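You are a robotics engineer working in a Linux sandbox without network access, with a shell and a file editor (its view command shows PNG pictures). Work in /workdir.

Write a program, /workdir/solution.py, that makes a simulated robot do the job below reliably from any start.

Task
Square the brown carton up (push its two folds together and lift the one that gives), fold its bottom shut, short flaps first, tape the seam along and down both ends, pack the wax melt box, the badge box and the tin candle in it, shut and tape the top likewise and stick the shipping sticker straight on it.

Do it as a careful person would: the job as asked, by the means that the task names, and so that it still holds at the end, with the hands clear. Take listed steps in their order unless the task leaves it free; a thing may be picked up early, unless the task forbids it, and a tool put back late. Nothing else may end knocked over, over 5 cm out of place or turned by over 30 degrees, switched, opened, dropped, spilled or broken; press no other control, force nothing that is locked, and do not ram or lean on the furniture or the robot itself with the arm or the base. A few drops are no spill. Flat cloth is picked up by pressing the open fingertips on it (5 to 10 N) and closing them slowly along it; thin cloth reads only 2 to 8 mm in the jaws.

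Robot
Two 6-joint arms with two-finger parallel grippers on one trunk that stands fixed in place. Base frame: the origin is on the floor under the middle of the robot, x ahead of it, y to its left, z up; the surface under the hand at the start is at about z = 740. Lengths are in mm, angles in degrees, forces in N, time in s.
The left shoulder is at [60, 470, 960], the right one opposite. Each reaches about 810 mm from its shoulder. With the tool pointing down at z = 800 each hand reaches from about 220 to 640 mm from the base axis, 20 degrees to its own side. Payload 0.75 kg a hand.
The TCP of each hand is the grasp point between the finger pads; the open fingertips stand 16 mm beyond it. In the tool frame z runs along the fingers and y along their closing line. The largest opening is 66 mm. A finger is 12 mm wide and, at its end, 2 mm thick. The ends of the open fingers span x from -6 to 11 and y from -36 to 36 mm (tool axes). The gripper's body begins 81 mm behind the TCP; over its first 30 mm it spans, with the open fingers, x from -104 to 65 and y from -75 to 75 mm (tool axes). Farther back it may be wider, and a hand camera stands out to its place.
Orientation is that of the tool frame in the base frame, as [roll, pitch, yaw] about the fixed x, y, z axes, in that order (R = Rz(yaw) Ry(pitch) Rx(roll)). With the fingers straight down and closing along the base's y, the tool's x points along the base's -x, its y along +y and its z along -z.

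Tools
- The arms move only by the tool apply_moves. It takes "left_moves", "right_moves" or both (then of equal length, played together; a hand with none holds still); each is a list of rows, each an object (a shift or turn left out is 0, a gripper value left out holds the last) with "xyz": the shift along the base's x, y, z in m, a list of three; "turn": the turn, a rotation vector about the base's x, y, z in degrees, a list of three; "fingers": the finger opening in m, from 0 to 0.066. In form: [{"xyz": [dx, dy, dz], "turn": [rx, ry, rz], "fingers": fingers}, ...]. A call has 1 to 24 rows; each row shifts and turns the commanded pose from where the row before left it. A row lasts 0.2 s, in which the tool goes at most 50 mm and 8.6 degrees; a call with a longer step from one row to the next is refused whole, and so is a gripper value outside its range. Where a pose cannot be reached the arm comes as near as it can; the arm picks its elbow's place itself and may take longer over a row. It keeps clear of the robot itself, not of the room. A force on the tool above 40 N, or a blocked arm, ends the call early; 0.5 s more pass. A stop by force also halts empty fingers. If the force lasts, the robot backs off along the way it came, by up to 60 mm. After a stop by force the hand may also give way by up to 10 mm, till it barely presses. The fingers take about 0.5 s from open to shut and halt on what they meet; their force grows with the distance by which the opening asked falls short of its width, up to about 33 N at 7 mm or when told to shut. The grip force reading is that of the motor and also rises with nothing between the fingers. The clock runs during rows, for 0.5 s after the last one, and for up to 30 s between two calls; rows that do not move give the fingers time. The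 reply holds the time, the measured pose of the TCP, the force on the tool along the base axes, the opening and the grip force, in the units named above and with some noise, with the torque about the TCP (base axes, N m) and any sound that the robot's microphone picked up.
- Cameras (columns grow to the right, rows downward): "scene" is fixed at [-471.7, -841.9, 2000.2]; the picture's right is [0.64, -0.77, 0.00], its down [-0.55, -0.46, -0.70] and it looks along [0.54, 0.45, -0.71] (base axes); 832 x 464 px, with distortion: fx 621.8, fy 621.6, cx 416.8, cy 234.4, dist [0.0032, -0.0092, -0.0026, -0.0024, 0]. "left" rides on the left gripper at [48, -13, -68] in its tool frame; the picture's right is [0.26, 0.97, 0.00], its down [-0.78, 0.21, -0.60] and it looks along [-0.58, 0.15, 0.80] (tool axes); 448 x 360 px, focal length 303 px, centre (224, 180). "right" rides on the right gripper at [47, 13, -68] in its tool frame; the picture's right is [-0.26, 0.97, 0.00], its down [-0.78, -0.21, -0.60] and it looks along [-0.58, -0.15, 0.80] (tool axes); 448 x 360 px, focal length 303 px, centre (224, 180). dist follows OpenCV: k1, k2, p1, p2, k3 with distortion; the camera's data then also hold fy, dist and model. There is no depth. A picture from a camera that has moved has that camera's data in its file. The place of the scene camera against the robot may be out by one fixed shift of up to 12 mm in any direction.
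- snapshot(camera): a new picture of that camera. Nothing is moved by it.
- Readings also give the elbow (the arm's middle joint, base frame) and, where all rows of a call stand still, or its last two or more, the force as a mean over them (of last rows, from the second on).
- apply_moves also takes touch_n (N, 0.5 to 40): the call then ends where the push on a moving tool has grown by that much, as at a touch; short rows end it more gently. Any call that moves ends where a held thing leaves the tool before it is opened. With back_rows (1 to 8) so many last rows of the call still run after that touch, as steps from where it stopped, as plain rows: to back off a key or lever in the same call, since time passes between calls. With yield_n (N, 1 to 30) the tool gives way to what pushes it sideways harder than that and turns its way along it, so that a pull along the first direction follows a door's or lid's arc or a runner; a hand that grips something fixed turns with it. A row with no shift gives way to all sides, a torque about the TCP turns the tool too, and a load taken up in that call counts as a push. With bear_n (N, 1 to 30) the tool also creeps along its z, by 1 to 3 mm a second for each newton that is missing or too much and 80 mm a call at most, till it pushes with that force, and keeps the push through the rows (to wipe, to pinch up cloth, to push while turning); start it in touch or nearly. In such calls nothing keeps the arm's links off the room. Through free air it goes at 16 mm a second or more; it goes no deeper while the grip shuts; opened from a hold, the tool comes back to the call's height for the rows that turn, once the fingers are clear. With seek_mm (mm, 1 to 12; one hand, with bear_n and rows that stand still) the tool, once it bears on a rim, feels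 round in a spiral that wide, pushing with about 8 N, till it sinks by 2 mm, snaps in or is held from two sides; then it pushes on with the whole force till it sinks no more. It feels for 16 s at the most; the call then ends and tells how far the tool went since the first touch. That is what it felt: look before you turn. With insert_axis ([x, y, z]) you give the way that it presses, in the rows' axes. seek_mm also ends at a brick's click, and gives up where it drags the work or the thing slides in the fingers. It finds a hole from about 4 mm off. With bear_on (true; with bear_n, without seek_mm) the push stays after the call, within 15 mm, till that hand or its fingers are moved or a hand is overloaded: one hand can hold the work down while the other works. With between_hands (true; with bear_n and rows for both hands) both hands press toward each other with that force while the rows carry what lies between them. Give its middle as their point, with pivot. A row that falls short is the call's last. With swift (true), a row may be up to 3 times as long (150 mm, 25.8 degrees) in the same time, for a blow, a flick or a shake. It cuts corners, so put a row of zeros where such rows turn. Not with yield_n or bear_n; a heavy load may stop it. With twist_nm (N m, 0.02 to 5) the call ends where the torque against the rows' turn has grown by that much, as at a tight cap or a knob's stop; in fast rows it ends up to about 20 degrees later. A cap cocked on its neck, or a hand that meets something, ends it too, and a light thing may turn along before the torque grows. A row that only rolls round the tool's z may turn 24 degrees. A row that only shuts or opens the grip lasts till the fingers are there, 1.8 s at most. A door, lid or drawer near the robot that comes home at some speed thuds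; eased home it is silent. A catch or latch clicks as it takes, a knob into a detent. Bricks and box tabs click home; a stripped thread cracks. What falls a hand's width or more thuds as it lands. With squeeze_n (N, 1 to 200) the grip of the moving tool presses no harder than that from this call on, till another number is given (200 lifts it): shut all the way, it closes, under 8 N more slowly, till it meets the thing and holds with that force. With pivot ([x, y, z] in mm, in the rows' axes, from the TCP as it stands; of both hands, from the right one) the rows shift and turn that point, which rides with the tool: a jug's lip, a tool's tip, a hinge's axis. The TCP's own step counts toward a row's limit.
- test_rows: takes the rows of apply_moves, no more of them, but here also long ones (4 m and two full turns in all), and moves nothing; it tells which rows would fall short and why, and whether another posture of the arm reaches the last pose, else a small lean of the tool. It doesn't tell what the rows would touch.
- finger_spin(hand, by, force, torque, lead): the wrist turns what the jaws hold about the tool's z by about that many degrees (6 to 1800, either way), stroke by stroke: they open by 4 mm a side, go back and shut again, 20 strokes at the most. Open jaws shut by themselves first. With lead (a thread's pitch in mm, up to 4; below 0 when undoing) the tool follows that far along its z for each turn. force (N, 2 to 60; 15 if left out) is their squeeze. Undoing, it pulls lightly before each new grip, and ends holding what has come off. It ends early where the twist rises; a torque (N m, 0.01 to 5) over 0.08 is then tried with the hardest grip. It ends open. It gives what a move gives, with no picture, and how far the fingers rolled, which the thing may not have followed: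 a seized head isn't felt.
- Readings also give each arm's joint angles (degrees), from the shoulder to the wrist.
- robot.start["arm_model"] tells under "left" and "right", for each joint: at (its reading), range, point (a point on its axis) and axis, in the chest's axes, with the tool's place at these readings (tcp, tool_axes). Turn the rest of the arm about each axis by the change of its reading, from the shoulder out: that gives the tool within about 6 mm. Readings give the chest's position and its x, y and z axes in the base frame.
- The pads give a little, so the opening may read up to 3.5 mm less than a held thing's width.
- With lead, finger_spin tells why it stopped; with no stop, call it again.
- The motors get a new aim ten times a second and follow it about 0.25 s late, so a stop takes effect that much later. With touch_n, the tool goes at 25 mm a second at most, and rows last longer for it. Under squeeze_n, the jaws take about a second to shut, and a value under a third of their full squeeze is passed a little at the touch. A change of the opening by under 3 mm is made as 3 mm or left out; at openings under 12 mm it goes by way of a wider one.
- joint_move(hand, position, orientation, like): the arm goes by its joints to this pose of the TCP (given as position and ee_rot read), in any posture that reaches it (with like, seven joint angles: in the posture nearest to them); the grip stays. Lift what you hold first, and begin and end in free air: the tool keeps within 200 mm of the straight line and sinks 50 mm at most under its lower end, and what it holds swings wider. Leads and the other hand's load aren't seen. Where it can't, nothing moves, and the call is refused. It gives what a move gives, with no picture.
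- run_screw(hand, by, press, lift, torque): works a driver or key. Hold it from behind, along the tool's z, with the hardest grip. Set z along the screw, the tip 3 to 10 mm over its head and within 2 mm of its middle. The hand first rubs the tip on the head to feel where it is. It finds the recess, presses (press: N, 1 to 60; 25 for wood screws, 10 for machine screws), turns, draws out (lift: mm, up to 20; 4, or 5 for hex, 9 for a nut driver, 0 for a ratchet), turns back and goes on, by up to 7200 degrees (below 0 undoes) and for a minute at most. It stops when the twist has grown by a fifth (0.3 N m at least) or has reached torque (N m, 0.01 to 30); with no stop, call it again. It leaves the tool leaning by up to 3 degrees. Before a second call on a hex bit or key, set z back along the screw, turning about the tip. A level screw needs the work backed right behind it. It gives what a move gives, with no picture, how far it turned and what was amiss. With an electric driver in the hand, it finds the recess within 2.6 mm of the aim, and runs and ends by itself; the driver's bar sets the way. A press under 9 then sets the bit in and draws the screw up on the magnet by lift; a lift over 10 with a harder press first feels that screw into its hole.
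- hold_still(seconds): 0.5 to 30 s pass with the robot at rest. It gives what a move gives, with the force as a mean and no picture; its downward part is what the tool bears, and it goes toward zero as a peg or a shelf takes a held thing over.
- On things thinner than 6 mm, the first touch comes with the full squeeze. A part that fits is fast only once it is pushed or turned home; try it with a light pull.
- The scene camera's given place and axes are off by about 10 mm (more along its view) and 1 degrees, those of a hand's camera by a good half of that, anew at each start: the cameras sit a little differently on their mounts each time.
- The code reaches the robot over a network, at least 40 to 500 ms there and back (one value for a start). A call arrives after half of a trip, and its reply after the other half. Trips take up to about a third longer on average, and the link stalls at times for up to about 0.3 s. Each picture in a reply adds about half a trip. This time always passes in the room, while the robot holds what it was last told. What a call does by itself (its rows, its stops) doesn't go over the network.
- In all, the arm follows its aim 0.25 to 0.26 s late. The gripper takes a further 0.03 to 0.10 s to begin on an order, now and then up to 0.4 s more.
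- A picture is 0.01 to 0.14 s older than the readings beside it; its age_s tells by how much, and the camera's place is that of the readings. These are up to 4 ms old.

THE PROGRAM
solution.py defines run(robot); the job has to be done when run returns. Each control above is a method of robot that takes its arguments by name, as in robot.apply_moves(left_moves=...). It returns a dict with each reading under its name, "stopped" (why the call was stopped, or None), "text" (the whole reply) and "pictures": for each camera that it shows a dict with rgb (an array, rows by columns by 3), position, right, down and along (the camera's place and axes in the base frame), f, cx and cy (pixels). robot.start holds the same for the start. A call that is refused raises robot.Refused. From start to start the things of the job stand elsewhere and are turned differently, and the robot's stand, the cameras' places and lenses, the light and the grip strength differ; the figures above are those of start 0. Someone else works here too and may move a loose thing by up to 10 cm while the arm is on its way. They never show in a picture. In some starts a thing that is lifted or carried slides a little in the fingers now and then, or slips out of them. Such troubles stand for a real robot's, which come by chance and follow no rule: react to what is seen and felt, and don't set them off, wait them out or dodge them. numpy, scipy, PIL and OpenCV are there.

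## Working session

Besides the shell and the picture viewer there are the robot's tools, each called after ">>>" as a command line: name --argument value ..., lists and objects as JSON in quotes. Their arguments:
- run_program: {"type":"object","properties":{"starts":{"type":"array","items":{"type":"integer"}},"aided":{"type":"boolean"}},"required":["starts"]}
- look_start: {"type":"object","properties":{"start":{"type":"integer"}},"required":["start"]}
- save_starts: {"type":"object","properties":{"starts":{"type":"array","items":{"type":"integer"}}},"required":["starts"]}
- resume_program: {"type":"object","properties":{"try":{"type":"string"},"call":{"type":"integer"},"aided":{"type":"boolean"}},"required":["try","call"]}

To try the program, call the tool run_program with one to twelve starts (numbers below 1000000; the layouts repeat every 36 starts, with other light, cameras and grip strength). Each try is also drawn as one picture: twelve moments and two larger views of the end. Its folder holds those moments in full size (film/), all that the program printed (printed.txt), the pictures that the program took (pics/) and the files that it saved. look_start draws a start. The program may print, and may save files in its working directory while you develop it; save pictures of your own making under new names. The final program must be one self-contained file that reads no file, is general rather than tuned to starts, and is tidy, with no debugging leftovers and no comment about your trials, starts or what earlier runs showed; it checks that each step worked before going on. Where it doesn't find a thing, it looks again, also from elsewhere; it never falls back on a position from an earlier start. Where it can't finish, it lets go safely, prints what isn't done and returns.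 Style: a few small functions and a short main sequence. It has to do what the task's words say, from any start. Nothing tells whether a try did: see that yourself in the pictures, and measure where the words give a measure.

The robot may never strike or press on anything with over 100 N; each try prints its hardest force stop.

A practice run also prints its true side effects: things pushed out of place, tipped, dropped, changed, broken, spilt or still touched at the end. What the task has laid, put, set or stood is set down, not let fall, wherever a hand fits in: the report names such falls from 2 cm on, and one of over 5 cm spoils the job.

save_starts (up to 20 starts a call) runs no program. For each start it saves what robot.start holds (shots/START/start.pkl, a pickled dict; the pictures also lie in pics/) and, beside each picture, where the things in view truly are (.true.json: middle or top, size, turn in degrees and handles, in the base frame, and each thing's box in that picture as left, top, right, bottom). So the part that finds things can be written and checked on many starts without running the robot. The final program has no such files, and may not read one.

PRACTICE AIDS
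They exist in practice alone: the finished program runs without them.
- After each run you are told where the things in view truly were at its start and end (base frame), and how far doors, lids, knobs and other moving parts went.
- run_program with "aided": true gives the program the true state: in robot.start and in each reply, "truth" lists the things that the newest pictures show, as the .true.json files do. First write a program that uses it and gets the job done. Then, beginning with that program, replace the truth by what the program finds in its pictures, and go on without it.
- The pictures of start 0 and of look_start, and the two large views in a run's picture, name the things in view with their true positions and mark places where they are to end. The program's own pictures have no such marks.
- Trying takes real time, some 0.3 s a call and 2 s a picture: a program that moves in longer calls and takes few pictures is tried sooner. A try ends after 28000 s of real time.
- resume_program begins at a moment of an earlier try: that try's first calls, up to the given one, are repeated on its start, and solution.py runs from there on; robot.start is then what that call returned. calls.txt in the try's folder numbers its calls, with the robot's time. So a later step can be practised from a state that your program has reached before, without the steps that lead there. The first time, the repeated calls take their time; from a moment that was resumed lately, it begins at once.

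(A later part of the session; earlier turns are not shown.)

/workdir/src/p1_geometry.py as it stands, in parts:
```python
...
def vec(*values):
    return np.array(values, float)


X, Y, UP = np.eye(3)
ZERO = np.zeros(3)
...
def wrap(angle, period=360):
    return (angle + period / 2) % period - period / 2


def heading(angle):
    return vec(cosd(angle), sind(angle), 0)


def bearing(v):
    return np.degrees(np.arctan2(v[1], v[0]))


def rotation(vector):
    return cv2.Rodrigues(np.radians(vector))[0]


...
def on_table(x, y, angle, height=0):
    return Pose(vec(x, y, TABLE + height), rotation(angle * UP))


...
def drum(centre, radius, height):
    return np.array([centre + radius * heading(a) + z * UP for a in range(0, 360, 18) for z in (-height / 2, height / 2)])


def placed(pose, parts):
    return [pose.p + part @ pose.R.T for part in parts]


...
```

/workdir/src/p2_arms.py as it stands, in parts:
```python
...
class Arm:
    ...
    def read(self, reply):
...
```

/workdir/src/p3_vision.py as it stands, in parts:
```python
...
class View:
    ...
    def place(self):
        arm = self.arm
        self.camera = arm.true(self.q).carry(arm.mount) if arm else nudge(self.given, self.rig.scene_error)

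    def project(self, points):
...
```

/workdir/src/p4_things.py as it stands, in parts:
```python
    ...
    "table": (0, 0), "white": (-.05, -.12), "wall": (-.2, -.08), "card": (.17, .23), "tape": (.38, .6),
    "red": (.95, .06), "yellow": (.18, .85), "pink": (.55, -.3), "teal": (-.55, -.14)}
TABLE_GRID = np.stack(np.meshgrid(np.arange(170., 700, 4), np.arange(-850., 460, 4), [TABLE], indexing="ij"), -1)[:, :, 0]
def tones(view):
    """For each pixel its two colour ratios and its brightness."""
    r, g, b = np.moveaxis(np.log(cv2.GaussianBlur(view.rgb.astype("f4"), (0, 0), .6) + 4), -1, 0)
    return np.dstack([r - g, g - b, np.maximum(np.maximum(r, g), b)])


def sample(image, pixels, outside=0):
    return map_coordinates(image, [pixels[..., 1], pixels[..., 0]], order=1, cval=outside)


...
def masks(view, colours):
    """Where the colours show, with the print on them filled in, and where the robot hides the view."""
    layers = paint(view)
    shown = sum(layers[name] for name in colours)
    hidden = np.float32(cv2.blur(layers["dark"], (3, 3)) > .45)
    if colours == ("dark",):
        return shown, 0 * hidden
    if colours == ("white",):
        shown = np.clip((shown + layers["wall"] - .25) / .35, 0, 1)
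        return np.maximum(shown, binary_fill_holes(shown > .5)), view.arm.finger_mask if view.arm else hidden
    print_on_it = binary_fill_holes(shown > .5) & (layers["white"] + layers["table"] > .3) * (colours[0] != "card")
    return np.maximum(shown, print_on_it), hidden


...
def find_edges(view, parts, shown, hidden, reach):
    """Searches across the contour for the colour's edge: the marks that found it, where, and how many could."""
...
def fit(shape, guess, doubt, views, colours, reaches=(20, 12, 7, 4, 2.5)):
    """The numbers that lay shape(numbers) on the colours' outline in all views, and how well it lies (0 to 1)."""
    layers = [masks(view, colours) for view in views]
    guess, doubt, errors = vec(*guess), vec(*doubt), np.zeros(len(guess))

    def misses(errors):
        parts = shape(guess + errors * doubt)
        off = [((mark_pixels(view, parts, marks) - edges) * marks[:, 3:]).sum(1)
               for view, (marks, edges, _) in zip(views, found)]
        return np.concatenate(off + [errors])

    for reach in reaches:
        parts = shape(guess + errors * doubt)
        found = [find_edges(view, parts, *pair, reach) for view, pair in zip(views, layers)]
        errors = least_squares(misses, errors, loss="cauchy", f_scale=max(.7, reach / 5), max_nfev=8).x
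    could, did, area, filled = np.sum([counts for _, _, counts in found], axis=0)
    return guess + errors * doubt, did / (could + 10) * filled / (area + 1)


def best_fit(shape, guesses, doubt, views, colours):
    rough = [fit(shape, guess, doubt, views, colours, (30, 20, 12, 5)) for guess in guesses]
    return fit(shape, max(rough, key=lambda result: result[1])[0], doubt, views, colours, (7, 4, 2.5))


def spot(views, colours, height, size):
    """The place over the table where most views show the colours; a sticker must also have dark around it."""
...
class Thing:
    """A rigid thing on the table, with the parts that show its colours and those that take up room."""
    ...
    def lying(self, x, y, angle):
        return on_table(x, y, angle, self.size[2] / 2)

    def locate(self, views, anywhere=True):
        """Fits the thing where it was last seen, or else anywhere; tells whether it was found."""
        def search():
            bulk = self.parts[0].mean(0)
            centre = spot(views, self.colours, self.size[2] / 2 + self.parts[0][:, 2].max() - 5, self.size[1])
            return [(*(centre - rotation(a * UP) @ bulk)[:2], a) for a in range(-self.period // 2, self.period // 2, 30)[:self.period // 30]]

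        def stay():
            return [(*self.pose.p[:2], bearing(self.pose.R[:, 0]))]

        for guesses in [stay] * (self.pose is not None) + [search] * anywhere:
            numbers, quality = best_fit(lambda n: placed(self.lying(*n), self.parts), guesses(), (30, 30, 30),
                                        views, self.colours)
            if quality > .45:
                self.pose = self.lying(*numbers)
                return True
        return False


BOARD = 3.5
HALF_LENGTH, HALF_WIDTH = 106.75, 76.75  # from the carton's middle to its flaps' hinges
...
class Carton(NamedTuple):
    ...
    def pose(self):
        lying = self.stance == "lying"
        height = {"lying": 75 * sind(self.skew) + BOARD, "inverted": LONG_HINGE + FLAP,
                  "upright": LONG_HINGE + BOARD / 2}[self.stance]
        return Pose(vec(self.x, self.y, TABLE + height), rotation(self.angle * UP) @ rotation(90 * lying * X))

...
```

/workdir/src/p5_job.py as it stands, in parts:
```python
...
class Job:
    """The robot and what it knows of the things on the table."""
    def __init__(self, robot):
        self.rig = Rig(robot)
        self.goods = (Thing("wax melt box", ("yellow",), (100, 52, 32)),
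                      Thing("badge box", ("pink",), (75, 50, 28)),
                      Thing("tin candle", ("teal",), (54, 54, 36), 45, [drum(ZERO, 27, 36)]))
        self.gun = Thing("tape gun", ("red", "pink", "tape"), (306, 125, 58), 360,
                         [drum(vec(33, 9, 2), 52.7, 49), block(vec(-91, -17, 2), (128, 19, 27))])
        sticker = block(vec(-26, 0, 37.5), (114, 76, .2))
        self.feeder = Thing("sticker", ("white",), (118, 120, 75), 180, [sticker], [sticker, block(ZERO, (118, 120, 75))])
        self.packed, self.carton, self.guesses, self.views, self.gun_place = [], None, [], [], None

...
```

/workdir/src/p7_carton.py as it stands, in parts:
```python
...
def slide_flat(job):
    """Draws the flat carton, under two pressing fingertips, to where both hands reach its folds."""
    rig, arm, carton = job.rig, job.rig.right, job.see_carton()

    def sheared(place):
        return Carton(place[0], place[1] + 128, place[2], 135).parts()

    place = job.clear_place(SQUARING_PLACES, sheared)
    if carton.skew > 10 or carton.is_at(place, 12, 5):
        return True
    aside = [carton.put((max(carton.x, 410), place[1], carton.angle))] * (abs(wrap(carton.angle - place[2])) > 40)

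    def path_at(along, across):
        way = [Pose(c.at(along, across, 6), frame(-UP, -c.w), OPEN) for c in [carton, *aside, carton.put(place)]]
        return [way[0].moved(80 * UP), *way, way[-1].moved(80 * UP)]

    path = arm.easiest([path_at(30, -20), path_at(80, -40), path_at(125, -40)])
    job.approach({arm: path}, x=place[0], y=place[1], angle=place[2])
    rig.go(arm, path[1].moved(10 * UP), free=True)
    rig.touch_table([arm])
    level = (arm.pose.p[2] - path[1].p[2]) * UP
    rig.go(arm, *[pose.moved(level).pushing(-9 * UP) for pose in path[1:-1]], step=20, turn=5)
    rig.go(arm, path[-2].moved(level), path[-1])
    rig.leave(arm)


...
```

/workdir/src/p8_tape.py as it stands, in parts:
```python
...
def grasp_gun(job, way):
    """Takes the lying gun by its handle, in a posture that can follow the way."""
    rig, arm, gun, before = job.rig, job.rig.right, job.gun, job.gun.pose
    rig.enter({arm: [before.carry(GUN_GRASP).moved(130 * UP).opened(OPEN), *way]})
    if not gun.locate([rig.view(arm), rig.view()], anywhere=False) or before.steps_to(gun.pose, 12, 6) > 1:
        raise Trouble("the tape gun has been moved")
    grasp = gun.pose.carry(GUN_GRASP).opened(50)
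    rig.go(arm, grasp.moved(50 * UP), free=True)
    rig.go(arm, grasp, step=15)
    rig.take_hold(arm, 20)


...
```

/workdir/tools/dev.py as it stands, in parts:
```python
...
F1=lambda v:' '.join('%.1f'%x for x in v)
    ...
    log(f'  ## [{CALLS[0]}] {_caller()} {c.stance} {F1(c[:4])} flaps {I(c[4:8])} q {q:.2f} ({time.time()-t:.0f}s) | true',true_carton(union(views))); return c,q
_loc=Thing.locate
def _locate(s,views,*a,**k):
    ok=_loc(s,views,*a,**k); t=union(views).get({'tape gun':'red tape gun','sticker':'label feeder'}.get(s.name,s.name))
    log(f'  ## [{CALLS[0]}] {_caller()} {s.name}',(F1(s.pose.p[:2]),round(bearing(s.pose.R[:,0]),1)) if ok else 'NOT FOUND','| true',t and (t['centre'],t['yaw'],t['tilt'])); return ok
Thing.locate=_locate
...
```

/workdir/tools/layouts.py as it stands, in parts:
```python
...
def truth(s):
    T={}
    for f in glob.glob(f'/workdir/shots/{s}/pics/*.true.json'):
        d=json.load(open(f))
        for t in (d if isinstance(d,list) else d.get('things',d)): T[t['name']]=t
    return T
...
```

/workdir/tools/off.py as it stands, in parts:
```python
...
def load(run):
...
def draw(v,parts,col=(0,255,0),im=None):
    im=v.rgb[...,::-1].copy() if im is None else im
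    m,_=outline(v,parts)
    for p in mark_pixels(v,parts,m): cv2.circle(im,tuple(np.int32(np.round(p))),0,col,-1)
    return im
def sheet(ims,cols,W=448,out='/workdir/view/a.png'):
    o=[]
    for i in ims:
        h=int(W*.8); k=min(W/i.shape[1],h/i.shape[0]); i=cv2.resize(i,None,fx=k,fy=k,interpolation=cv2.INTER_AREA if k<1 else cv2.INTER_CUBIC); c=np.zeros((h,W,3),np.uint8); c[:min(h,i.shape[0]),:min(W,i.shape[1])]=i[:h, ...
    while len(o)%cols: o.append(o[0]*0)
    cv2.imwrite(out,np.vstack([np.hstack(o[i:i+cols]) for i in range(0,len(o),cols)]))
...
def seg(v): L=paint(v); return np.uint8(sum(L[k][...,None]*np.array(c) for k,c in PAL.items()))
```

View /workdir/view/a.png

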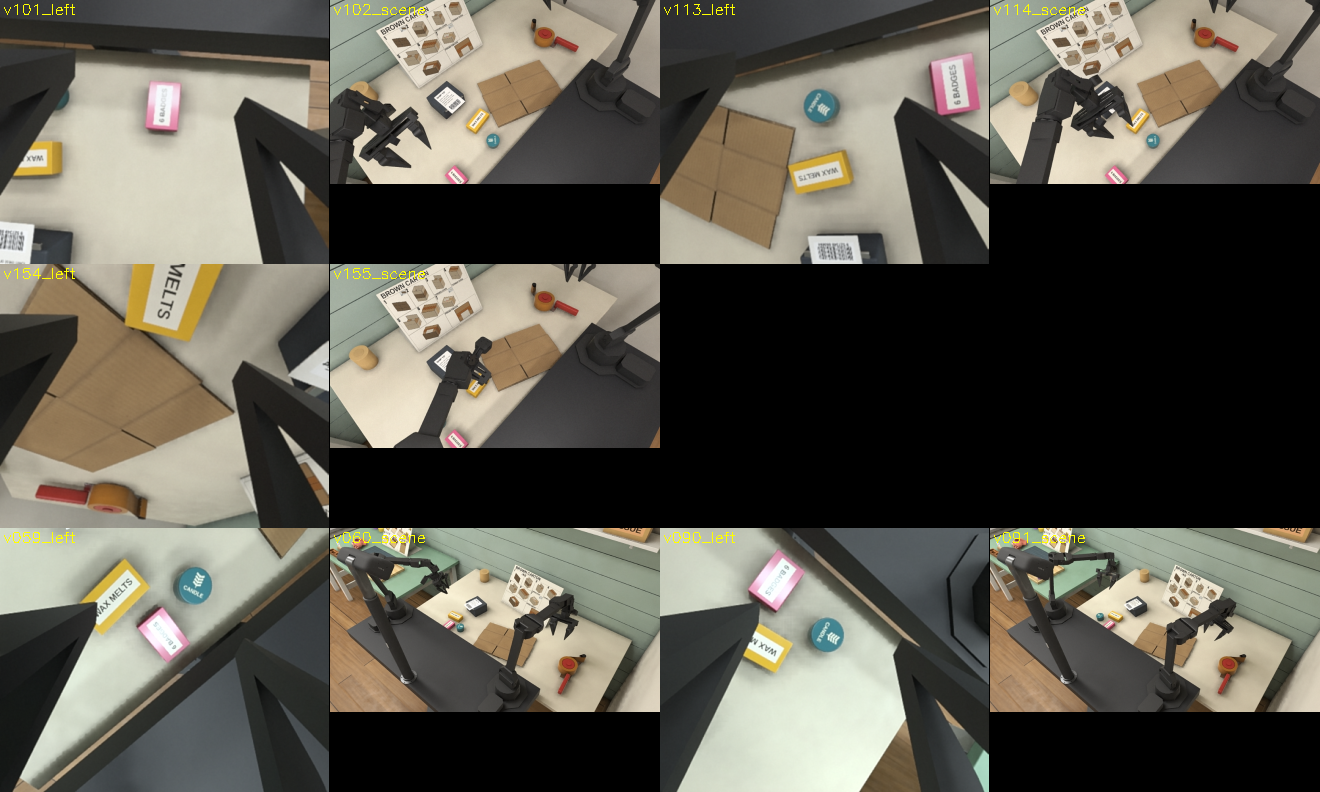

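```bash
cd /workdir; cat > /tmp/a.py <<'E'
exec(open('/workdir/tools/off.py').read())
job_goods=lambda:dict(w=Thing("wax melt box", ("yellow",), (100, 52, 32)),b=Thing("badge box", ("pink",), (75, 50, 28)),c=Thing("tin candle", ("teal",), (54, 54, 36), 45, [drum(ZERO, 27, 36)]))
ims=[]
for run,cases in(('078_start13',[(101,'b'),(113,'c'),(154,'w')]),('078_start0',[(59,'b'),(90,'c')])):
    rig,V,T=load(run); N={v.n:v for v in V}
    for n,k in cases:
        t=job_goods()[k]; vs=[N[n],N[n+1]]; tr=union=[v.truth[t.name] for v in vs if t.name in v.truth][0]
        nums,q=best_fit(lambda n: placed(t.lying(*n), t.parts),[(*tr['centre'][:2],tr['yaw'])],(30,30,30),vs,t.colours)
        parts=placed(t.lying(*nums),t.parts)
        print(n,k,nums,round(q,2),[np.round(find_edges(v,parts,*masks(v,t.colours),2.5)[2]) for v in vs])
        v=vs[0]; c=np.int32(v.project(t.lying(*nums).p)); c=np.clip(c,70,[378,290])
        for im in(draw(v,parts),seg(v)): ims.append(im[c[1]-70:c[1]+70,c[0]-70:c[0]+70])
sheet(ims,5,260)
E
python3 /tmp/a.py
```

```text
101 b [ 264.4  186.4 -179.7] 0.22 [array([  41.,   22., 2977.,  771.]), array([  25.,   25., 1715.,  891.])]
113 c [259.9  -7.5 -66.1] 0.39 [array([  39.,   27., 1909., 1214.]), array([  22.,   17., 1076.,  676.])]
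154 w [370.4 -29.2 -81.6] 0.42 [array([   72.,    72., 10111.,  4943.]), array([  24.,   21., 1480.,  608.])]
59 b [246.4 182.4   0.6] 0.22 [array([  38.,   28., 2993.,  873.]), array([ 14.,  13., 518., 264.])]
90 c [266.3 291.7  18.4] 0.44 [array([  35.,   30., 1855., 1313.]), array([ 13.,  11., 285., 158.])]
```

View /workdir/view/a.png

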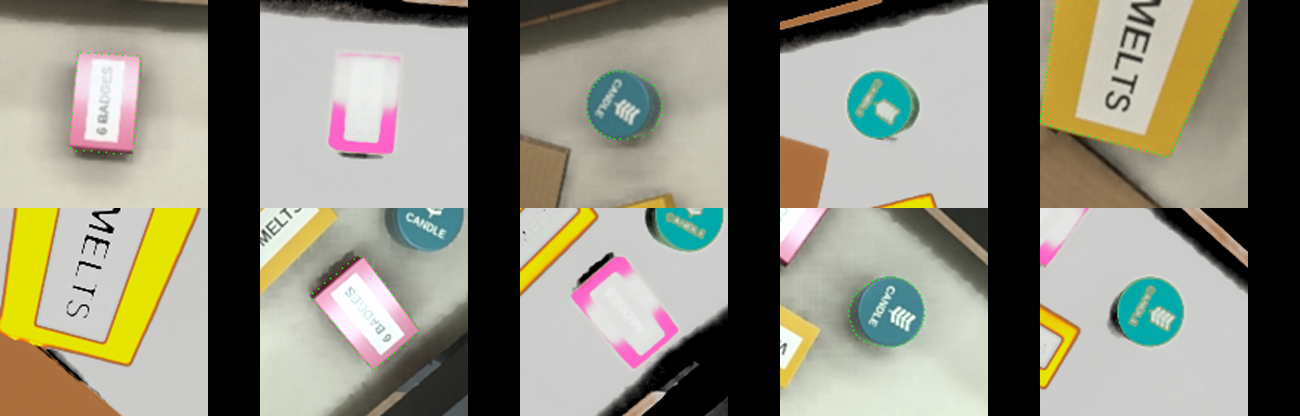

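```bash
cd /workdir; cat > /tmp/a.py <<'E'
exec(open('/workdir/tools/off.py').read())
np.set_printoptions(precision=2)
for run,n,name,pts in(('078_start13',101,'badge box',[(x,21,28) for x in (-33,-15,0,15,33)]),('078_start0',59,'badge box',[(x,21,28) for x in (-33,-15,0,15,33)]),('078_start13',113,'tin candle',[(*(22*heading(a))[:2],36) for a in range(0,360,90)]+[(*(27*heading(a))[:2],15) for a in range(0,360,60)])):
    rig,V,T=load(run); N={v.n:v for v in V}; v=N[n]
    c={101:(264.4,186.4,-179.7),59:(246.4,182.4,.6),113:(259.9,-7.5,0)}[n]; P=on_table(*c); px=v.project(np.array([P.p+P.R@vec(*p) for p in pts]))
    t=tones(v)-rig.table_tones[v.arm]; print(n,[list(np.round([float(sample(t[...,k],p[None])[0]) for k in range(3)],2).astype(object)) for p in px])
E
python3 /tmp/a.py
```

```text
101 [[0.5, -0.31, 0.24], [0.38, -0.26, 0.27], [0.18, -0.19, 0.31], [0.07, -0.16, 0.31], [0.2, -0.18, 0.28]]
59 [[0.43, -0.27, 0.08], [0.3, -0.22, 0.18], [0.09, -0.15, 0.23], [0.09, -0.15, 0.23], [0.34, -0.24, 0.19]]
113 [[-0.66, -0.18, -0.34], [-0.63, -0.17, -0.33], [-0.57, -0.17, -0.38], [-0.61, -0.17, -0.37], [-0.06, 0.02, -0.59], [-0.16, -0.03, -0.62], [-0.1, -0.05, -0.4], [-0.55, -0.17, -0.35], [-0.67, -0.18, -0.35], [-0.68, -0.18, -0.35]]
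```

```bash
cd /workdir; python3 - <<'E'
p='src/p4_things.py'; s=open(p).read()
s=s.replace('"pink": (.55, -.3), "teal"','"pink": (.55, -.3), "rose": (.25, -.2), "teal"')
s=s.replace("did / (could + 10) * filled / (area + 1)","did / (could + 10) * np.sqrt(filled / (area + 1))")
a=s.index("    def locate(self, views"); b=s.index("BOARD = 3.5")
s=s[:a]+'''    def locate(self, views):
        """Fits the thing where it was last seen and, if that is doubtful, anywhere; tells whether it was found."""
        def fit_from(guesses):
            return best_fit(lambda n: placed(self.lying(*n), self.parts), guesses, (30, 30, 30), views, self.colours)

        found = fit_from([(*self.pose.p[:2], bearing(self.pose.R[:, 0]))]) if self.pose else (None, 0)
        if found[1] < .6:
            centre = spot(views, self.colours, self.size[2] / 2 + self.parts[0][:, 2].max() - 5, self.size[1])
            angles = np.arange(self.period // 30) * 30 - self.period / 2
            guesses = [(*(centre - rotation(a * UP) @ self.parts[0].mean(0))[:2], a) for a in angles]
            found = max(found, fit_from(guesses), key=lambda result: result[1])
        if found[1] > .35:
            self.pose = self.lying(*found[0])
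        return found[1] > .35


'''+s[b:]
open(p,'w').write(s)
p='src/p5_job.py'; s=open(p).read()
s=s.replace('("pink",), (75','("pink", "rose"), (75').replace('("red", "pink", "tape")','("red", "pink", "rose", "tape")')
open(p,'w').write(s)
for p in('src/p6_goods.py','src/p8_tape.py'):
    s=open(p).read().replace(", anywhere=False",""); open(p,'w').write(s)
p='src/p7_carton.py'; s=open(p).read()
s=s.replace("] * (abs(wrap(carton.angle - place[2])) > 40)","] if abs(wrap(carton.angle - place[2])) > 40 else []")
open(p,'w').write(s)
p='tools/dev.py'; s=open(p).read()
s=s.replace("(F1(s.pose.p[:2]),round(bearing(s.pose.R[:,0]),1)) if ok","F1([*s.pose.p[:2],bearing(s.pose.R[:,0])]) if ok").replace("else 'NOT FOUND','| true'","else 'NOT FOUND',F1(10*np.array(QS[-2:])),'| true'")
s=s.replace("_loc=Thing.locate\ndef _locate(s,views,*a,**k):\n","QS=[]; _bf=best_fit\ndef best_fit(*a,**k):\n    r=_bf(*a,**k); QS.append(r[1]); return r\n_loc=Thing.locate\ndef _locate(s,views,*a,**k):\n    QS.clear()\n")
open(p,'w').write(s)
E
cat > /tmp/a.py <<'E'
exec(open('/workdir/tools/off.py').read())
class R: pass
Rig=lambda r:None
for run in('078_start13','078_start0'):
    rig,V,T=load(run); job=Job(None); out={}
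    for a,b in zip(V,V[1:]):
        if b.arm is None and a.arm and a.by.split('<')[0] in('find','carry','grasp_gun'):
            for t in (*job.goods,job.gun):
                tr=a.truth.get({'tape gun':'red tape gun'}.get(t.name,t.name))
                if not tr: continue
                nums,q=best_fit(lambda n: placed(t.lying(*n), t.parts),[(*tr['centre'][:2],tr['yaw'])],(30,30,30),[a,b],t.colours)
                out.setdefault(t.name,[]).append(round(float(q),2))
    print(out)
E
python3 /tmp/a.py
```

```text
{'wax melt box': [0.69, 0.69, 0.67, 0.7, 0.73, 0.68, 0.73, 0.46, 0.65, 0.8, 0.61, 0.75, 0.6, 0.73, 0.62, 0.75, 0.61, 0.71, 0.61], 'badge box': [0.77, 0.77, 0.77, 0.87, 0.68, 0.64, 0.78, 0.21, 0.63, 0.62, 0.56, 0.63, 0.54, 0.64, 0.56, 0.68, 0.54, 0.57, 0.54], 'tin candle': [0.49, 0.46, 0.46, 0.53, 0.64, 0.31, 0.48, 0.81, 0.67, 0.4, 0.0, 0.0, 0.0, 0.0, 0.0, 0.0, 0.0, 0.67], 'tape gun': [0.78, 0.54, 0.78, 0.82, 0.82, 0.82, 0.82, 0.8, 0.82, 0.82, 0.78, 0.84, 0.84, 0.84, 0.86, 0.79]}
{'wax melt box': [0.26, 0.26, 0.26, 0.48, 0.66, 0.4, 0.21, 0.42], 'badge box': [0.57, 0.57, 0.57, 0.82, 0.83, 0.83, 0.58, 0.81], 'tin candle': [0.44, 0.44, 0.44, 0.56, 0.57, 0.52, 0.81, 0.53], 'tape gun': [0.77, 0.7, 0.8, 0.76, 0.77, 0.78, 0.76, 0.77]}
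```

```bash
cd /workdir; python3 - <<'E'
p='src/p4_things.py'; s=open(p).read()
s=s.replace('''(layers["white"] + layers["table"] > .3) * (colours[0] != "card")''','''(layers["dark"] + layers["card"] < .5) * (colours[0] != "card")''')
open(p,'w').write(s)
E
python3 /tmp/a.py; cat > /tmp/b.py <<'E'
exec(open('/workdir/tools/off.py').read())
ims=[]
for run,ns in(('078_start13',[113,114,135,136]),('078_start0',[74,75,90,91])):
    rig,V,T=load(run); N={v.n:v for v in V}
    for n in ns[::2]:
        t=Thing("tin candle", ("teal",), (54, 54, 36), 45, [drum(ZERO, 27, 36)]); vs=[N[n],N[n+1]]; tr=[v.truth[t.name] for v in vs if t.name in v.truth][0]
        nums,q=best_fit(lambda n: placed(t.lying(*n), t.parts),[(*tr['centre'][:2],tr['yaw'])],(30,30,30),vs,t.colours)
        parts=placed(t.lying(*nums),t.parts)
        print(n,nums,round(q,2),[np.round(find_edges(v,parts,*masks(v,t.colours),2.5)[2]) for v in vs])
        for v in vs:
            c=np.int32(v.project(t.lying(*nums).p)); r=60 if v.arm else 30; c=np.maximum(c,r)
            for im in(draw(v,parts),seg(v)): ims.append(im[c[1]-r:c[1]+r,c[0]-r:c[0]+r])
sheet(ims,8,180)
E
python3 /tmp/b.py
```

```text
{'wax melt box': [0.71, 0.69, 0.7, 0.72, 0.76, 0.7, 0.75, 0.46, 0.66, 0.82, 0.61, 0.78, 0.61, 0.77, 0.62, 0.77, 0.63, 0.73, 0.62], 'badge box': [0.78, 0.78, 0.78, 0.88, 0.68, 0.64, 0.78, 0.21, 0.63, 0.64, 0.54, 0.65, 0.54, 0.64, 0.54, 0.69, 0.54, 0.55, 0.54], 'tin candle': [0.45, 0.54, 0.49, 0.58, 0.67, 0.4, 0.56, 0.83, 0.71, 0.48, 0.0, 0.0, 0.0, 0.0, 0.0, 0.0, 0.0, 0.67], 'tape gun': [0.8, 0.61, 0.79, 0.83, 0.82, 0.82, 0.82, 0.82, 0.82, 0.82, 0.81, 0.83, 0.84, 0.85, 0.86, 0.83]}
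{'wax melt box': [0.3, 0.3, 0.3, 0.51, 0.7, 0.45, 0.54, 0.47], 'badge box': [0.57, 0.57, 0.57, 0.82, 0.82, 0.81, 0.59, 0.81], 'tin candle': [0.49, 0.49, 0.49, 0.53, 0.61, 0.64, 0.85, 0.58], 'tape gun': [0.78, 0.74, 0.81, 0.78, 0.8, 0.81, 0.77, 0.79]}
113 [260.2  -7.6 -20.1] 0.56 [array([  40.,   27., 1902., 1448.]), array([  21.,   18., 1075.,  829.])]
135 [259.1  -7.8 -40.4] 0.83 [array([  48.,   50., 9931., 9672.]), array([  4.,   3., 148.,  51.])]
74 [278.9 102.2 -81. ] 0.64 [array([  40.,   27., 1828., 1424.]), array([ 13.,  13., 337., 244.])]
90 [266.5 291.4  46.9] 0.58 [array([  38.,   31., 1859., 1535.]), array([ 13.,  11., 280., 169.])]
```

View /workdir/view/a.png

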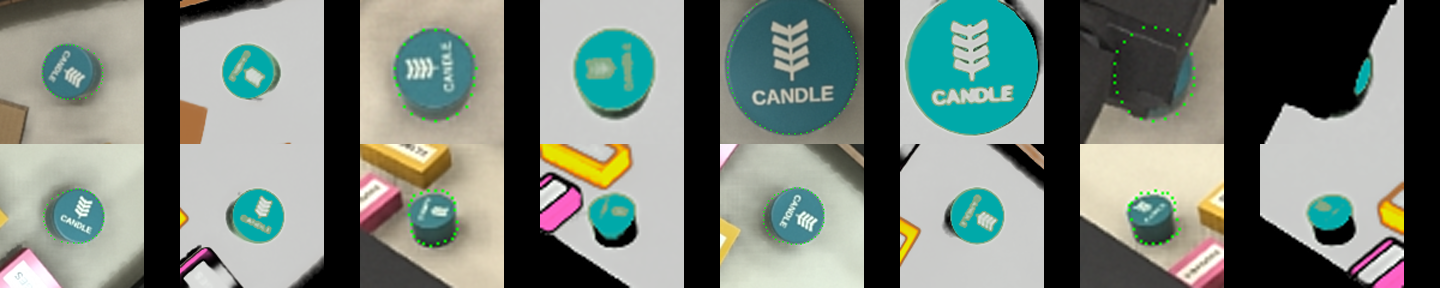

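```bash
cd /workdir; sed -i 's/45, \[drum(ZERO, 27, 36)\]))/45, [drum(15 * UP, 27, 6)]))/' src/p5_job.py; python3 /tmp/a.py; tools/bd
```

```text
{'wax melt box': [0.71, 0.69, 0.7, 0.72, 0.76, 0.7, 0.75, 0.46, 0.66, 0.82, 0.61, 0.78, 0.61, 0.77, 0.62, 0.77, 0.63, 0.73, 0.62], 'badge box': [0.78, 0.78, 0.78, 0.88, 0.68, 0.64, 0.78, 0.21, 0.63, 0.64, 0.54, 0.65, 0.54, 0.64, 0.54, 0.69, 0.54, 0.55, 0.54], 'tin candle': [0.67, 0.7, 0.7, 0.73, 0.73, 0.66, 0.83, 0.85, 0.85, 0.7, 0.0, 0.0, 0.0, 0.0, 0.0, 0.0, 0.0, 0.69], 'tape gun': [0.8, 0.61, 0.79, 0.83, 0.82, 0.82, 0.82, 0.82, 0.82, 0.82, 0.81, 0.83, 0.84, 0.85, 0.86, 0.83]}
{'wax melt box': [0.3, 0.3, 0.3, 0.51, 0.7, 0.45, 0.54, 0.47], 'badge box': [0.57, 0.57, 0.57, 0.82, 0.82, 0.81, 0.59, 0.81], 'tin candle': [0.53, 0.53, 0.53, 0.84, 0.82, 0.81, 0.89, 0.78], 'tape gun': [0.78, 0.74, 0.81, 0.78, 0.8, 0.81, 0.77, 0.79]}
```

>>> run_program --starts '[0,13]' --aided true

```text
start 0: the program ran to its end; ended at 384 s after 271 calls; force stops 3, the hardest at 50 N; side effects: none; picture: runs/079_start0/film.png
truly, at the start (base frame, mm): brown carton middle [358.0, -149.0, 742.0], turned -79.0 degrees; wax melt box middle [340.0, 203.0, 756.0], turned -85.0 degrees; brown carton inside top [314.0, -157.0, 818.0], turned -79.0 degrees; badge box middle [248.0, 177.0, 754.0], turned 1.0 degrees; tin candle middle [279.0, 95.0, 758.0], turned -152.0 degrees; shipping sticker middle [473.0, 146.0, 815.0], turned -103.0 degrees; brown carton left wall middle [352.0, -119.0, 748.0], turned to 2.0 degrees (shut 90.0, open 0.0); brown carton back wall middle [386.0, -296.0, 751.0], turned to 178.0 degrees (shut 90.0, open 0.0); brown carton front top flap middle [445.0, -131.0, 742.0], turned to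 0.0 degrees (shut 90.0, open 0.0); brown carton left top flap middle [435.0, -103.0, 748.0], turned to 0.0 degrees (shut 90.0, open 0.0); brown carton front bottom flap middle [270.0, -166.0, 742.0], turned to 0.0 degrees (shut 90.0, open 0.0); brown carton left bottom flap middle [268.0, -135.0, 748.0], turned to 0.0 degrees (shut 90.0, open 0.0); brown carton back top flap middle [474.0, -279.0, 751.0], turned to 0.0 degrees (shut 90.0, open 0.0); brown carton back bottom flap middle [299.0, -313.0, 751.0], turned to 0.0 degrees (shut 90.0, open 0.0); label feeder middle [498.0, 141.0, 777.0], turned -103.0 degrees; red tape gun middle [506.0, -491.0, 769.0], turned -8.0 degrees
truly, at the end (base frame, mm): brown carton middle [388.0, -45.0, 742.0], turned -100.0 degrees; wax melt box middle [340.0, 203.0, 756.0], turned -85.0 degrees; brown carton inside top [344.0, -37.0, 818.0], turned -100.0 degrees; badge box middle [248.0, 177.0, 754.0], turned 1.0 degrees; tin candle middle [264.0, 286.0, 758.0], turned -33.0 degrees; shipping sticker middle [473.0, 146.0, 815.0], turned -103.0 degrees; label feeder middle [498.0, 140.0, 777.0], turned -103.0 degrees; brown carton back wall middle [364.0, -178.0, 810.0], turned to 154.5 degrees (shut 90.0, open 0.0); brown carton back top flap middle [452.0, -194.0, 810.0], turned to -0.2 degrees (shut 90.0, open 0.0); brown carton right wall middle [357.0, -216.0, 774.0], turned to 25.5 degrees (shut 90.0, open 0.0); brown carton right top flap middle [441.0, -231.0, 775.0], turned to 0.5 degrees (shut 90.0, open 0.0); brown carton left bottom flap middle [312.0, 8.0, 778.0], turned to -0.7 degrees (shut 90.0, open 0.0); brown carton back bottom flap middle [277.0, -162.0, 810.0], turned to -0.0 degrees (shut 90.0, open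 0.0); brown carton right bottom flap middle [274.0, -200.0, 775.0], turned to 0.8 degrees (shut 90.0, open 0.0); brown carton left wall middle [395.0, -7.0, 778.0], turned to 25.5 degrees (shut 90.0, open 0.0); red tape gun middle [407.0, -653.0, 769.0], turned 6.0 degrees
truly, parts that move: brown carton left wall turns from 90 (shut) to 0 (open) degrees: 2 at the start, 2 to 77.6 on the way, 25.5 at the end; brown carton back wall turns from 90 (shut) to 0 (open) degrees: 178 at the start, 102.4 to 178 on the way, 154.5 at the end; brown carton front top flap turns from 90 (shut) to 0 (open) degrees: 0 at the start, 0 to 0.5 on the way, 0.5 at the end; brown carton left top flap turns from 90 (shut) to 0 (open) degrees: 0 at the start, 0 to 0.4 on the way, 0.4 at the end; brown carton front bottom flap turns from 90 (shut) to 0 (open) degrees: 0 at the start, 0 to 1 on the way, 1 at the end; brown carton left bottom flap turns from 90 (shut) to 0 (open) degrees: 0 at the start, -0.7 to 0.3 on the way, -0.7 at the end; brown carton back top flap turns from 90 (shut) to 0 (open) degrees: 0 at the start, -0.5 to 0 on the way, -0.2 at the end; brown carton back bottom flap turns from 90 (shut) to 0 (open) degrees: 0 at the start, -0.2 to 0 on the way, -0 at the end
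FAILED erect

start 13: the program ran to its end; ended at 566 s after 385 calls; force stops 0; side effects: none; picture: runs/079_start13/film.png
truly, at the start (base frame, mm): brown carton middle [367.0, -212.0, 742.0], turned -113.0 degrees; wax melt box middle [371.0, -26.0, 756.0], turned -81.0 degrees; brown carton inside top [326.0, -195.0, 818.0], turned -113.0 degrees; badge box middle [269.0, 108.0, 754.0], turned 114.0 degrees; tin candle middle [261.0, -5.0, 758.0], turned -42.0 degrees; shipping sticker middle [510.0, 2.0, 815.0], turned -88.0 degrees; brown carton back top flap middle [392.0, -384.0, 751.0], turned to 0.0 degrees (shut 90.0, open 0.0); brown carton front top flap middle [449.0, -246.0, 742.0], turned to 0.0 degrees (shut 90.0, open 0.0); brown carton left top flap middle [457.0, -217.0, 748.0], turned to 0.0 degrees (shut 90.0, open 0.0); label feeder middle [536.0, 4.0, 777.0], turned -88.0 degrees; brown carton back wall middle [310.0, -350.0, 751.0], turned to 178.0 degrees (shut 90.0, open 0.0); brown carton left wall middle [379.0, -184.0, 748.0], turned to 2.0 degrees (shut 90.0, open 0.0); brown carton left bottom flap middle [300.0, -152.0, 748.0], turned to 0.0 degrees (shut 90.0, open 0.0); red tape gun middle [443.0, -577.0, 769.0], turned 20.0 degrees; brown carton front bottom flap middle [285.0, -178.0, 742.0], turned to 0.0 degrees (shut 90.0, open 0.0); brown carton back bottom flap middle [228.0, -316.0, 751.0], turned to 0.0 degrees (shut 90.0, open 0.0)
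truly, at the end (base frame, mm): brown carton middle [322.0, 30.0, 742.0], turned -101.0 degrees; wax melt box middle [370.0, 292.0, 756.0], turned 1.0 degrees; badge box middle [263.0, 185.0, 754.0], turned 180.0 degrees; tin candle middle [369.0, 189.0, 758.0], turned 99.0 degrees; shipping sticker middle [510.0, 3.0, 823.0], turned -88.0 degrees; brown carton left wall middle [342.0, 133.0, 819.0], turned to 89.0 degrees (shut 90.0, open 0.0); brown carton back wall middle [321.0, 27.0, 895.0], turned to 91.0 degrees (shut 90.0, open 0.0); brown carton left bottom flap middle [259.0, 150.0, 819.0], turned to 0.3 degrees (shut 90.0, open 0.0); brown carton back bottom flap middle [234.0, 45.0, 896.0], turned to -0.8 degrees (shut 90.0, open 0.0); brown carton left top flap middle [425.0, 116.0, 819.0], turned to 0.9 degrees (shut 90.0, open 0.0); brown carton back top flap middle [408.0, 10.0, 896.0], turned to -0.6 degrees (shut 90.0, open 0.0); brown carton front bottom flap middle [234.0, 47.0, 743.0], turned to 1.2 degrees (shut 90.0, open 0.0); red tape gun middle [423.0, -643.0, 769.0], turned 6.0 degrees; brown carton front top flap middle [409.0, 12.0, 742.0], turned to 0.9 degrees (shut 90.0, open 0.0); brown carton right wall middle [300.0, -76.0, 819.0], turned to 89.0 degrees (shut 90.0, open 0.0); brown carton right bottom flap middle [217.0, -59.0, 818.0], turned to 0.4 degrees (shut 90.0, open 0.0)
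truly, parts that move: brown carton back top flap turns from 90 (shut) to 0 (open) degrees: 0 at the start, -0.8 to 0.1 on the way, -0.6 at the end; brown carton front top flap turns from 90 (shut) to 0 (open) degrees: 0 at the start, -0.1 to 0.9 on the way, 0.9 at the end; brown carton left top flap turns from 90 (shut) to 0 (open) degrees: 0 at the start, 0 to 1 on the way, 0.9 at the end; brown carton back wall turns from 90 (shut) to 0 (open) degrees: 178 at the start, 45 to 178 on the way, 91 at the end; brown carton left wall turns from 90 (shut) to 0 (open) degrees: 2 at the start, 2 to 135 on the way, 89 at the end; brown carton left bottom flap turns from 90 (shut) to 0 (open) degrees: 0 at the start, 0 to 0.3 on the way, 0.3 at the end; brown carton front bottom flap turns from 90 (shut) to 0 (open) degrees: 0 at the start, 0 to 1.2 on the way, 1.2 at the end; brown carton back bottom flap turns from 90 (shut) to 0 (open) degrees: 0 at the start, -5.5 to 0.2 on the way, -0.8 at the end
FAILED stand
```

```bash
cd /workdir; tools/lg 079_start0 | sed -n '/==== erect/,$p' | grep -v jump | cut -c1-170 | grep -v touch_table | head -64
```

```text
==== erect call 99 real 403 sim 160.3
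[101] enter r 355.3 -251.8 825.4 e -3.4 -0.6 -0.6 F -2 0 0 P 0 0 0 op 65.8 q 36 15 116 1 49 28
 ## [103] approach lying 373.2 -221.0 -78.1 2.0 flaps 0 0 0 0 q 0.96 (1s) | true 372.0 -222.1 746.5 az -79.0 uz 0.00 vz -0.00 th 2 ft=0 fb=0 bt=0 bb=0 lt=0 lb=0
[104] slide_flat r 357.5 -249.9 755.3 e -1.2 1.3 -0.7 F 1 0 1 P 0 0 0 op 65.8 q 36 25 117 2 37 27
[110] slide_flat r 355.2 -309.3 752.1 e 0.2 0.7 0.2 F 3 2 1 P 0 0 -9 op 65.8 q 28 21 125 2 33 31
[111] slide_flat r 352.9 -311.1 825.1 e -2.1 -1.1 -0.9 F 0 0 -1 P 0 0 0 op 65.8 q 28 9 124 1 46 31
[112] leave r 357.9 -401.8 1031.2 e -2.1 -1.8 1.2 F 0 0 -2 P 0 0 0 op 65.8 q 12 -11 104 1 86 16
 ## [117] see_carton lying 377.2 -281.5 -89.8 2.5 flaps 0 0 0 0 q 0.98 (1s) | true 376.0 -283.0 746.5 az -90.0 uz 0.00 vz -0.00 th 2 ft=0 fb=0 bt=0 bb=0 lt=0 lb=0
[120] enter l 373.5 -86.1 821.2 e -3.1 1.5 1.2 F -4 4 0 P 0 0 0 op 63.6 q 54 52 55 23 54 45
[120] enter r 379.6 -475.2 820.4 e 1.9 0.4 0.4 F 0 0 1 P 0 0 0 op 65.8 q -19 14 124 33 55 -38
 ## [123] approach lying 377.4 -276.1 -90.4 2.6 flaps 0 0 0 0 q 0.71 (1s) | true 376.0 -283.1 746.3 az -90.0 uz -0.00 vz -0.00 th 2 ft=0 fb=0 rt=0 bt=0 bb=0 lt=0 lb=0
[124] seat_on_folds l 376.3 -90.7 753.3 e -0.3 -3.1 3.3 F 2 -3 1 P 0 0 0 op 44.0 q 54 59 54 27 47 41
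[124] seat_on_folds r 377.8 -476.2 749.8 e 0.0 -0.6 -0.2 F 0 1 1 P 0 0 0 op 0.0 q -20 26 125 39 45 -48
[139] seat_on_folds l 378.5 -98.3 742.1 e 1.8 2.3 -1.6 F -4 12 4 P 0 -3 0 op 0.0 q 54 62 49 25 49 43
[139] seat_on_folds r 379.5 -462.6 747.6 e 1.8 0.0 1.3 F 1 -4 -1 P 0 3 0 op 0.0 q -17 26 126 41 43 -47
[140] seat_on_folds l 378.3 -98.9 742.2 e 1.6 1.7 -2.7 F -4 10 2 P 0 -3 0 op 0.0 q 54 63 49 25 49 43
[140] seat_on_folds r 378.9 -463.1 745.1 e 1.2 -0.5 -0.2 F 2 -4 -1 P 0 3 0 op 0.0 q -18 26 126 41 43 -48
[141] seat_on_folds l 374.9 -98.8 742.1 e -1.8 1.8 -3.9 F -3 9 3 P 0 -3 0 op 0.0 q 54 62 50 25 49 43
[141] seat_on_folds r 379.6 -462.9 745.9 e 1.9 -0.3 -0.3 F 2 -5 -1 P 0 3 0 op 0.0 q -17 26 126 41 43 -47
[142] seat_on_folds l 374.6 -99.4 744.7 e -2.1 1.2 -2.5 F -4 10 4 P 0 -3 0 op 0.0 q 54 62 50 25 49 43
[142] seat_on_folds r 379.1 -463.1 747.0 e 1.4 -0.5 0.6 F 3 -6 0 P 0 3 0 op 0.0 q -18 26 126 41 43 -47
[143] seat_on_folds l 374.4 -99.8 744.5 e -0.2 -0.5 -0.2 F 5 18 2 P 0 -19 0 op 0.0 q 54 62 51 28 48 41
[143] seat_on_folds r 382.1 -463.2 750.5 e 3.0 -0.1 3.5 F -1 -22 -1 P 0 19 0 op 0.0 q -18 26 125 41 44 -47
[144] square_up r 384.8 -462.7 760.0 e 5.7 -0.3 2.5 F 2 -22 0 P 0 20 -2 op 0.0 q -18 24 126 41 45 -47
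[144] square_up l 374.3 -99.9 744.5 e -0.3 -0.5 -0.2 F 3 15 -3 P 0 -20 0 op 0.0 q 54 62 51 28 47 41
[145] square_up r 383.4 -461.0 771.0 e 4.3 0.2 3.1 F 2 -20 0 P 0 19 -3 op 0.0 q -18 22 126 40 46 -45
[145] square_up l 374.2 -100.0 744.6 e -0.4 -0.6 -0.1 F 2 16 -2 P 0 -19 0 op 0.0 q 54 61 51 28 47 42
[146] square_up r 382.3 -458.2 785.8 e 3.3 -0.3 2.6 F 2 -18 1 P 0 17 -4 op 0.0 q -17 20 126 39 48 -42
[146] square_up l 374.1 -100.7 744.8 e -0.5 -1.3 0.2 F 4 12 -2 P 0 -17 0 op 0.0 q 54 62 51 28 47 42
[147] square_up r 381.9 -450.7 806.5 e 2.9 0.5 3.3 F 3 -15 3 P 0 15 -5 op 0.0 q -16 16 126 37 51 -38
[147] square_up l 374.1 -100.5 744.4 e -0.5 -1.1 -0.3 F 1 13 -2 P 0 -15 0 op 0.0 q 54 62 51 28 47 42
[148] square_up r 379.4 -440.5 825.3 e 0.4 1.3 3.1 F 2 -12 2 P 0 12 -5 op 0.0 q -14 13 126 36 53 -35
[148] square_up l 374.1 -100.3 744.4 e -0.4 -0.9 -0.2 F 1 12 -2 P 0 -12 0 op 0.0 q 54 62 51 27 47 42
[149] square_up r 379.6 -424.4 845.8 e 0.7 1.7 2.3 F -1 -9 4 P 0 10 -6 op 0.0 q -11 9 126 36 55 -30
[149] square_up l 373.0 -100.1 744.2 e -1.6 -0.7 -0.5 F 0 10 -2 P 0 -10 0 op 0.0 q 54 62 51 27 48 42
[150] square_up r 379.1 -404.3 863.9 e 0.2 2.5 2.3 F 1 -6 4 P 0 8 -6 op 0.0 q -8 6 125 35 56 -25
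[150] square_up l 373.0 -100.1 744.3 e -1.5 -0.7 -0.3 F 2 6 -3 P 0 -8 0 op 0.0 q 54 62 51 27 48 42
[151] square_up r 378.1 -382.4 877.8 e -0.8 2.3 1.6 F 2 -4 4 P 0 6 -7 op 0.0 q -4 4 125 35 57 -20
[151] square_up l 373.9 -100.2 744.1 e -0.7 -0.8 -0.5 F 4 0 -3 P 0 -6 0 op 0.0 q 54 62 51 26 47 42
[152] square_up r 377.1 -358.1 887.5 e -1.7 2.3 0.8 F 0 -4 3 P 0 5 -7 op 0.0 q 1 2 124 35 57 -15
[152] square_up l 373.5 -100.3 744.1 e -1.1 -0.9 -0.6 F 4 -2 -3 P 0 -5 0 op 0.0 q 54 62 51 26 47 42
[153] square_up l 378.3 -7.3 893.6 e 3.9 2.1 -1.1 F 3 -3 -1 P 0 0 0 op 0.0 q 48 33 75 27 54 38
[154] square_up r 372.4 -330.3 889.6 e -6.3 4.1 -3.1 F 0 0 -2 P 0 4 -8 op 0.0 q 6 2 124 35 56 -11
[155] square_up r 372.3 -307.8 885.6 e -6.3 0.2 -6.3 F -3 0 1 P 0 2 -8 op 0.0 q 10 3 123 35 53 -7
[156] square_up r 372.6 -285.0 878.1 e -6.0 -2.2 -7.0 F -3 -1 1 P 0 1 -8 op 0.0 q 14 5 122 36 51 -5
[157] square_up r 372.6 -263.0 867.6 e -5.9 -3.0 -6.0 F -2 0 0 P 0 1 -8 op 0.0 q 18 7 122 36 48 -2
[158] square_up r 374.6 -244.6 852.1 e -3.8 -4.6 -6.8 F -2 -1 0 P 0 0 -8 op 0.0 q 21 11 121 38 44 -2
 ## TROUBLE the fold did not give
[159] withdraw l 379.4 -4.1 893.7 e 2.3 2.1 -0.2 F 3 -3 0 P 0 0 0 op 14.0 q 48 33 75 26 54 38
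[160] withdraw l 379.1 13.8 927.7 e 2.1 1.3 -1.6 F 4 -4 0 P 0 0 0 op 14.0 q 46 28 77 26 58 38
[161] withdraw l 379.6 16.0 995.0 e 2.6 3.4 -4.3 F 0 -1 -2 P 0 0 0 op 14.0 q 46 26 68 23 69 43
[162] withdraw l 340.4 219.9 1029.6 e 0.4 -0.1 -0.4 F 3 -1 1 P 0 0 0 op 66.1 q 26 -6 104 30 72 21
[163] withdraw r 375.6 -246.2 852.1 e -0.5 -1.9 -0.7 F 0 0 0 P 0 0 0 op 14.0 q 21 11 121 37 44 -2
[164] withdraw r 374.1 -263.9 889.0 e -2.7 -1.5 0.6 F 0 0 -1 P 0 0 0 op 14.0 q 18 5 120 34 51 1
[165] withdraw r 376.2 -264.3 957.6 e -0.6 -1.9 -0.8 F 0 0 -2 P 0 0 0 op 14.0 q 18 -1 112 29 63 10
[166] withdraw r 356.9 -398.8 1028.6 e -3.1 1.2 -1.4 F 1 1 -3 P 0 0 0 op 65.5 q -6 -11 109 28 85 -6
 ## [171] see_carton lying 371.1 -165.7 -90.5 22.1 flaps 0 0 0 0 q 0.96 (2s) | true 370.4 -168.0 771.7 az -90.6 uz 0.00 vz -0.00 th 22 rt=1 rb=1 bt=0 bb=0 lt=0 lb=0
[174] enter l 370.1 25.6 819.3 e -2.8 2.8 -0.7 F -2 3 1 P 0 0 0 op 66.1 q 46 34 88 34 42 26
[174] enter r 370.6 -365.3 820.2 e 1.3 -0.1 0.2 F 0 0 1 P 0 0 0 op 65.5 q 0 11 130 41 45 -26
 ## [177] approach lying 372.0 -160.9 -90.9 22.7 flaps 0 0 0 0 q 0.77 (1s) | true 370.5 -168.0 771.7 az -90.6 uz 0.00 vz 0.00 th 22 fb=0 rt=1 rb=1 bt=0 bb=0 lt=0 lb=0
[178] seat_on_folds l 375.2 21.1 752.4 e 2.3 -1.7 2.4 F -4 5 11 P 0 0 0 op 45.4 q 46 43 87 40 36 18
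[178] seat_on_folds r 368.5 -365.1 748.9 e -0.8 0.1 -1.1 F 0 0 2 P 0 0 0 op 0.0 q 0 23 131 52 36 -41
[191] seat_on_folds l 373.8 9.0 744.0 e 1.0 -0.8 0.5 F -4 8 3 P 0 -3 0 op 0.0 q 47 45 85 39 35 20
[191] seat_on_folds r 369.9 -344.2 798.5 e 0.4 -2.9 0.8 F -2 -8 3 P 0 3 0 op 0.0 q 4 14 131 45 40 -28
```

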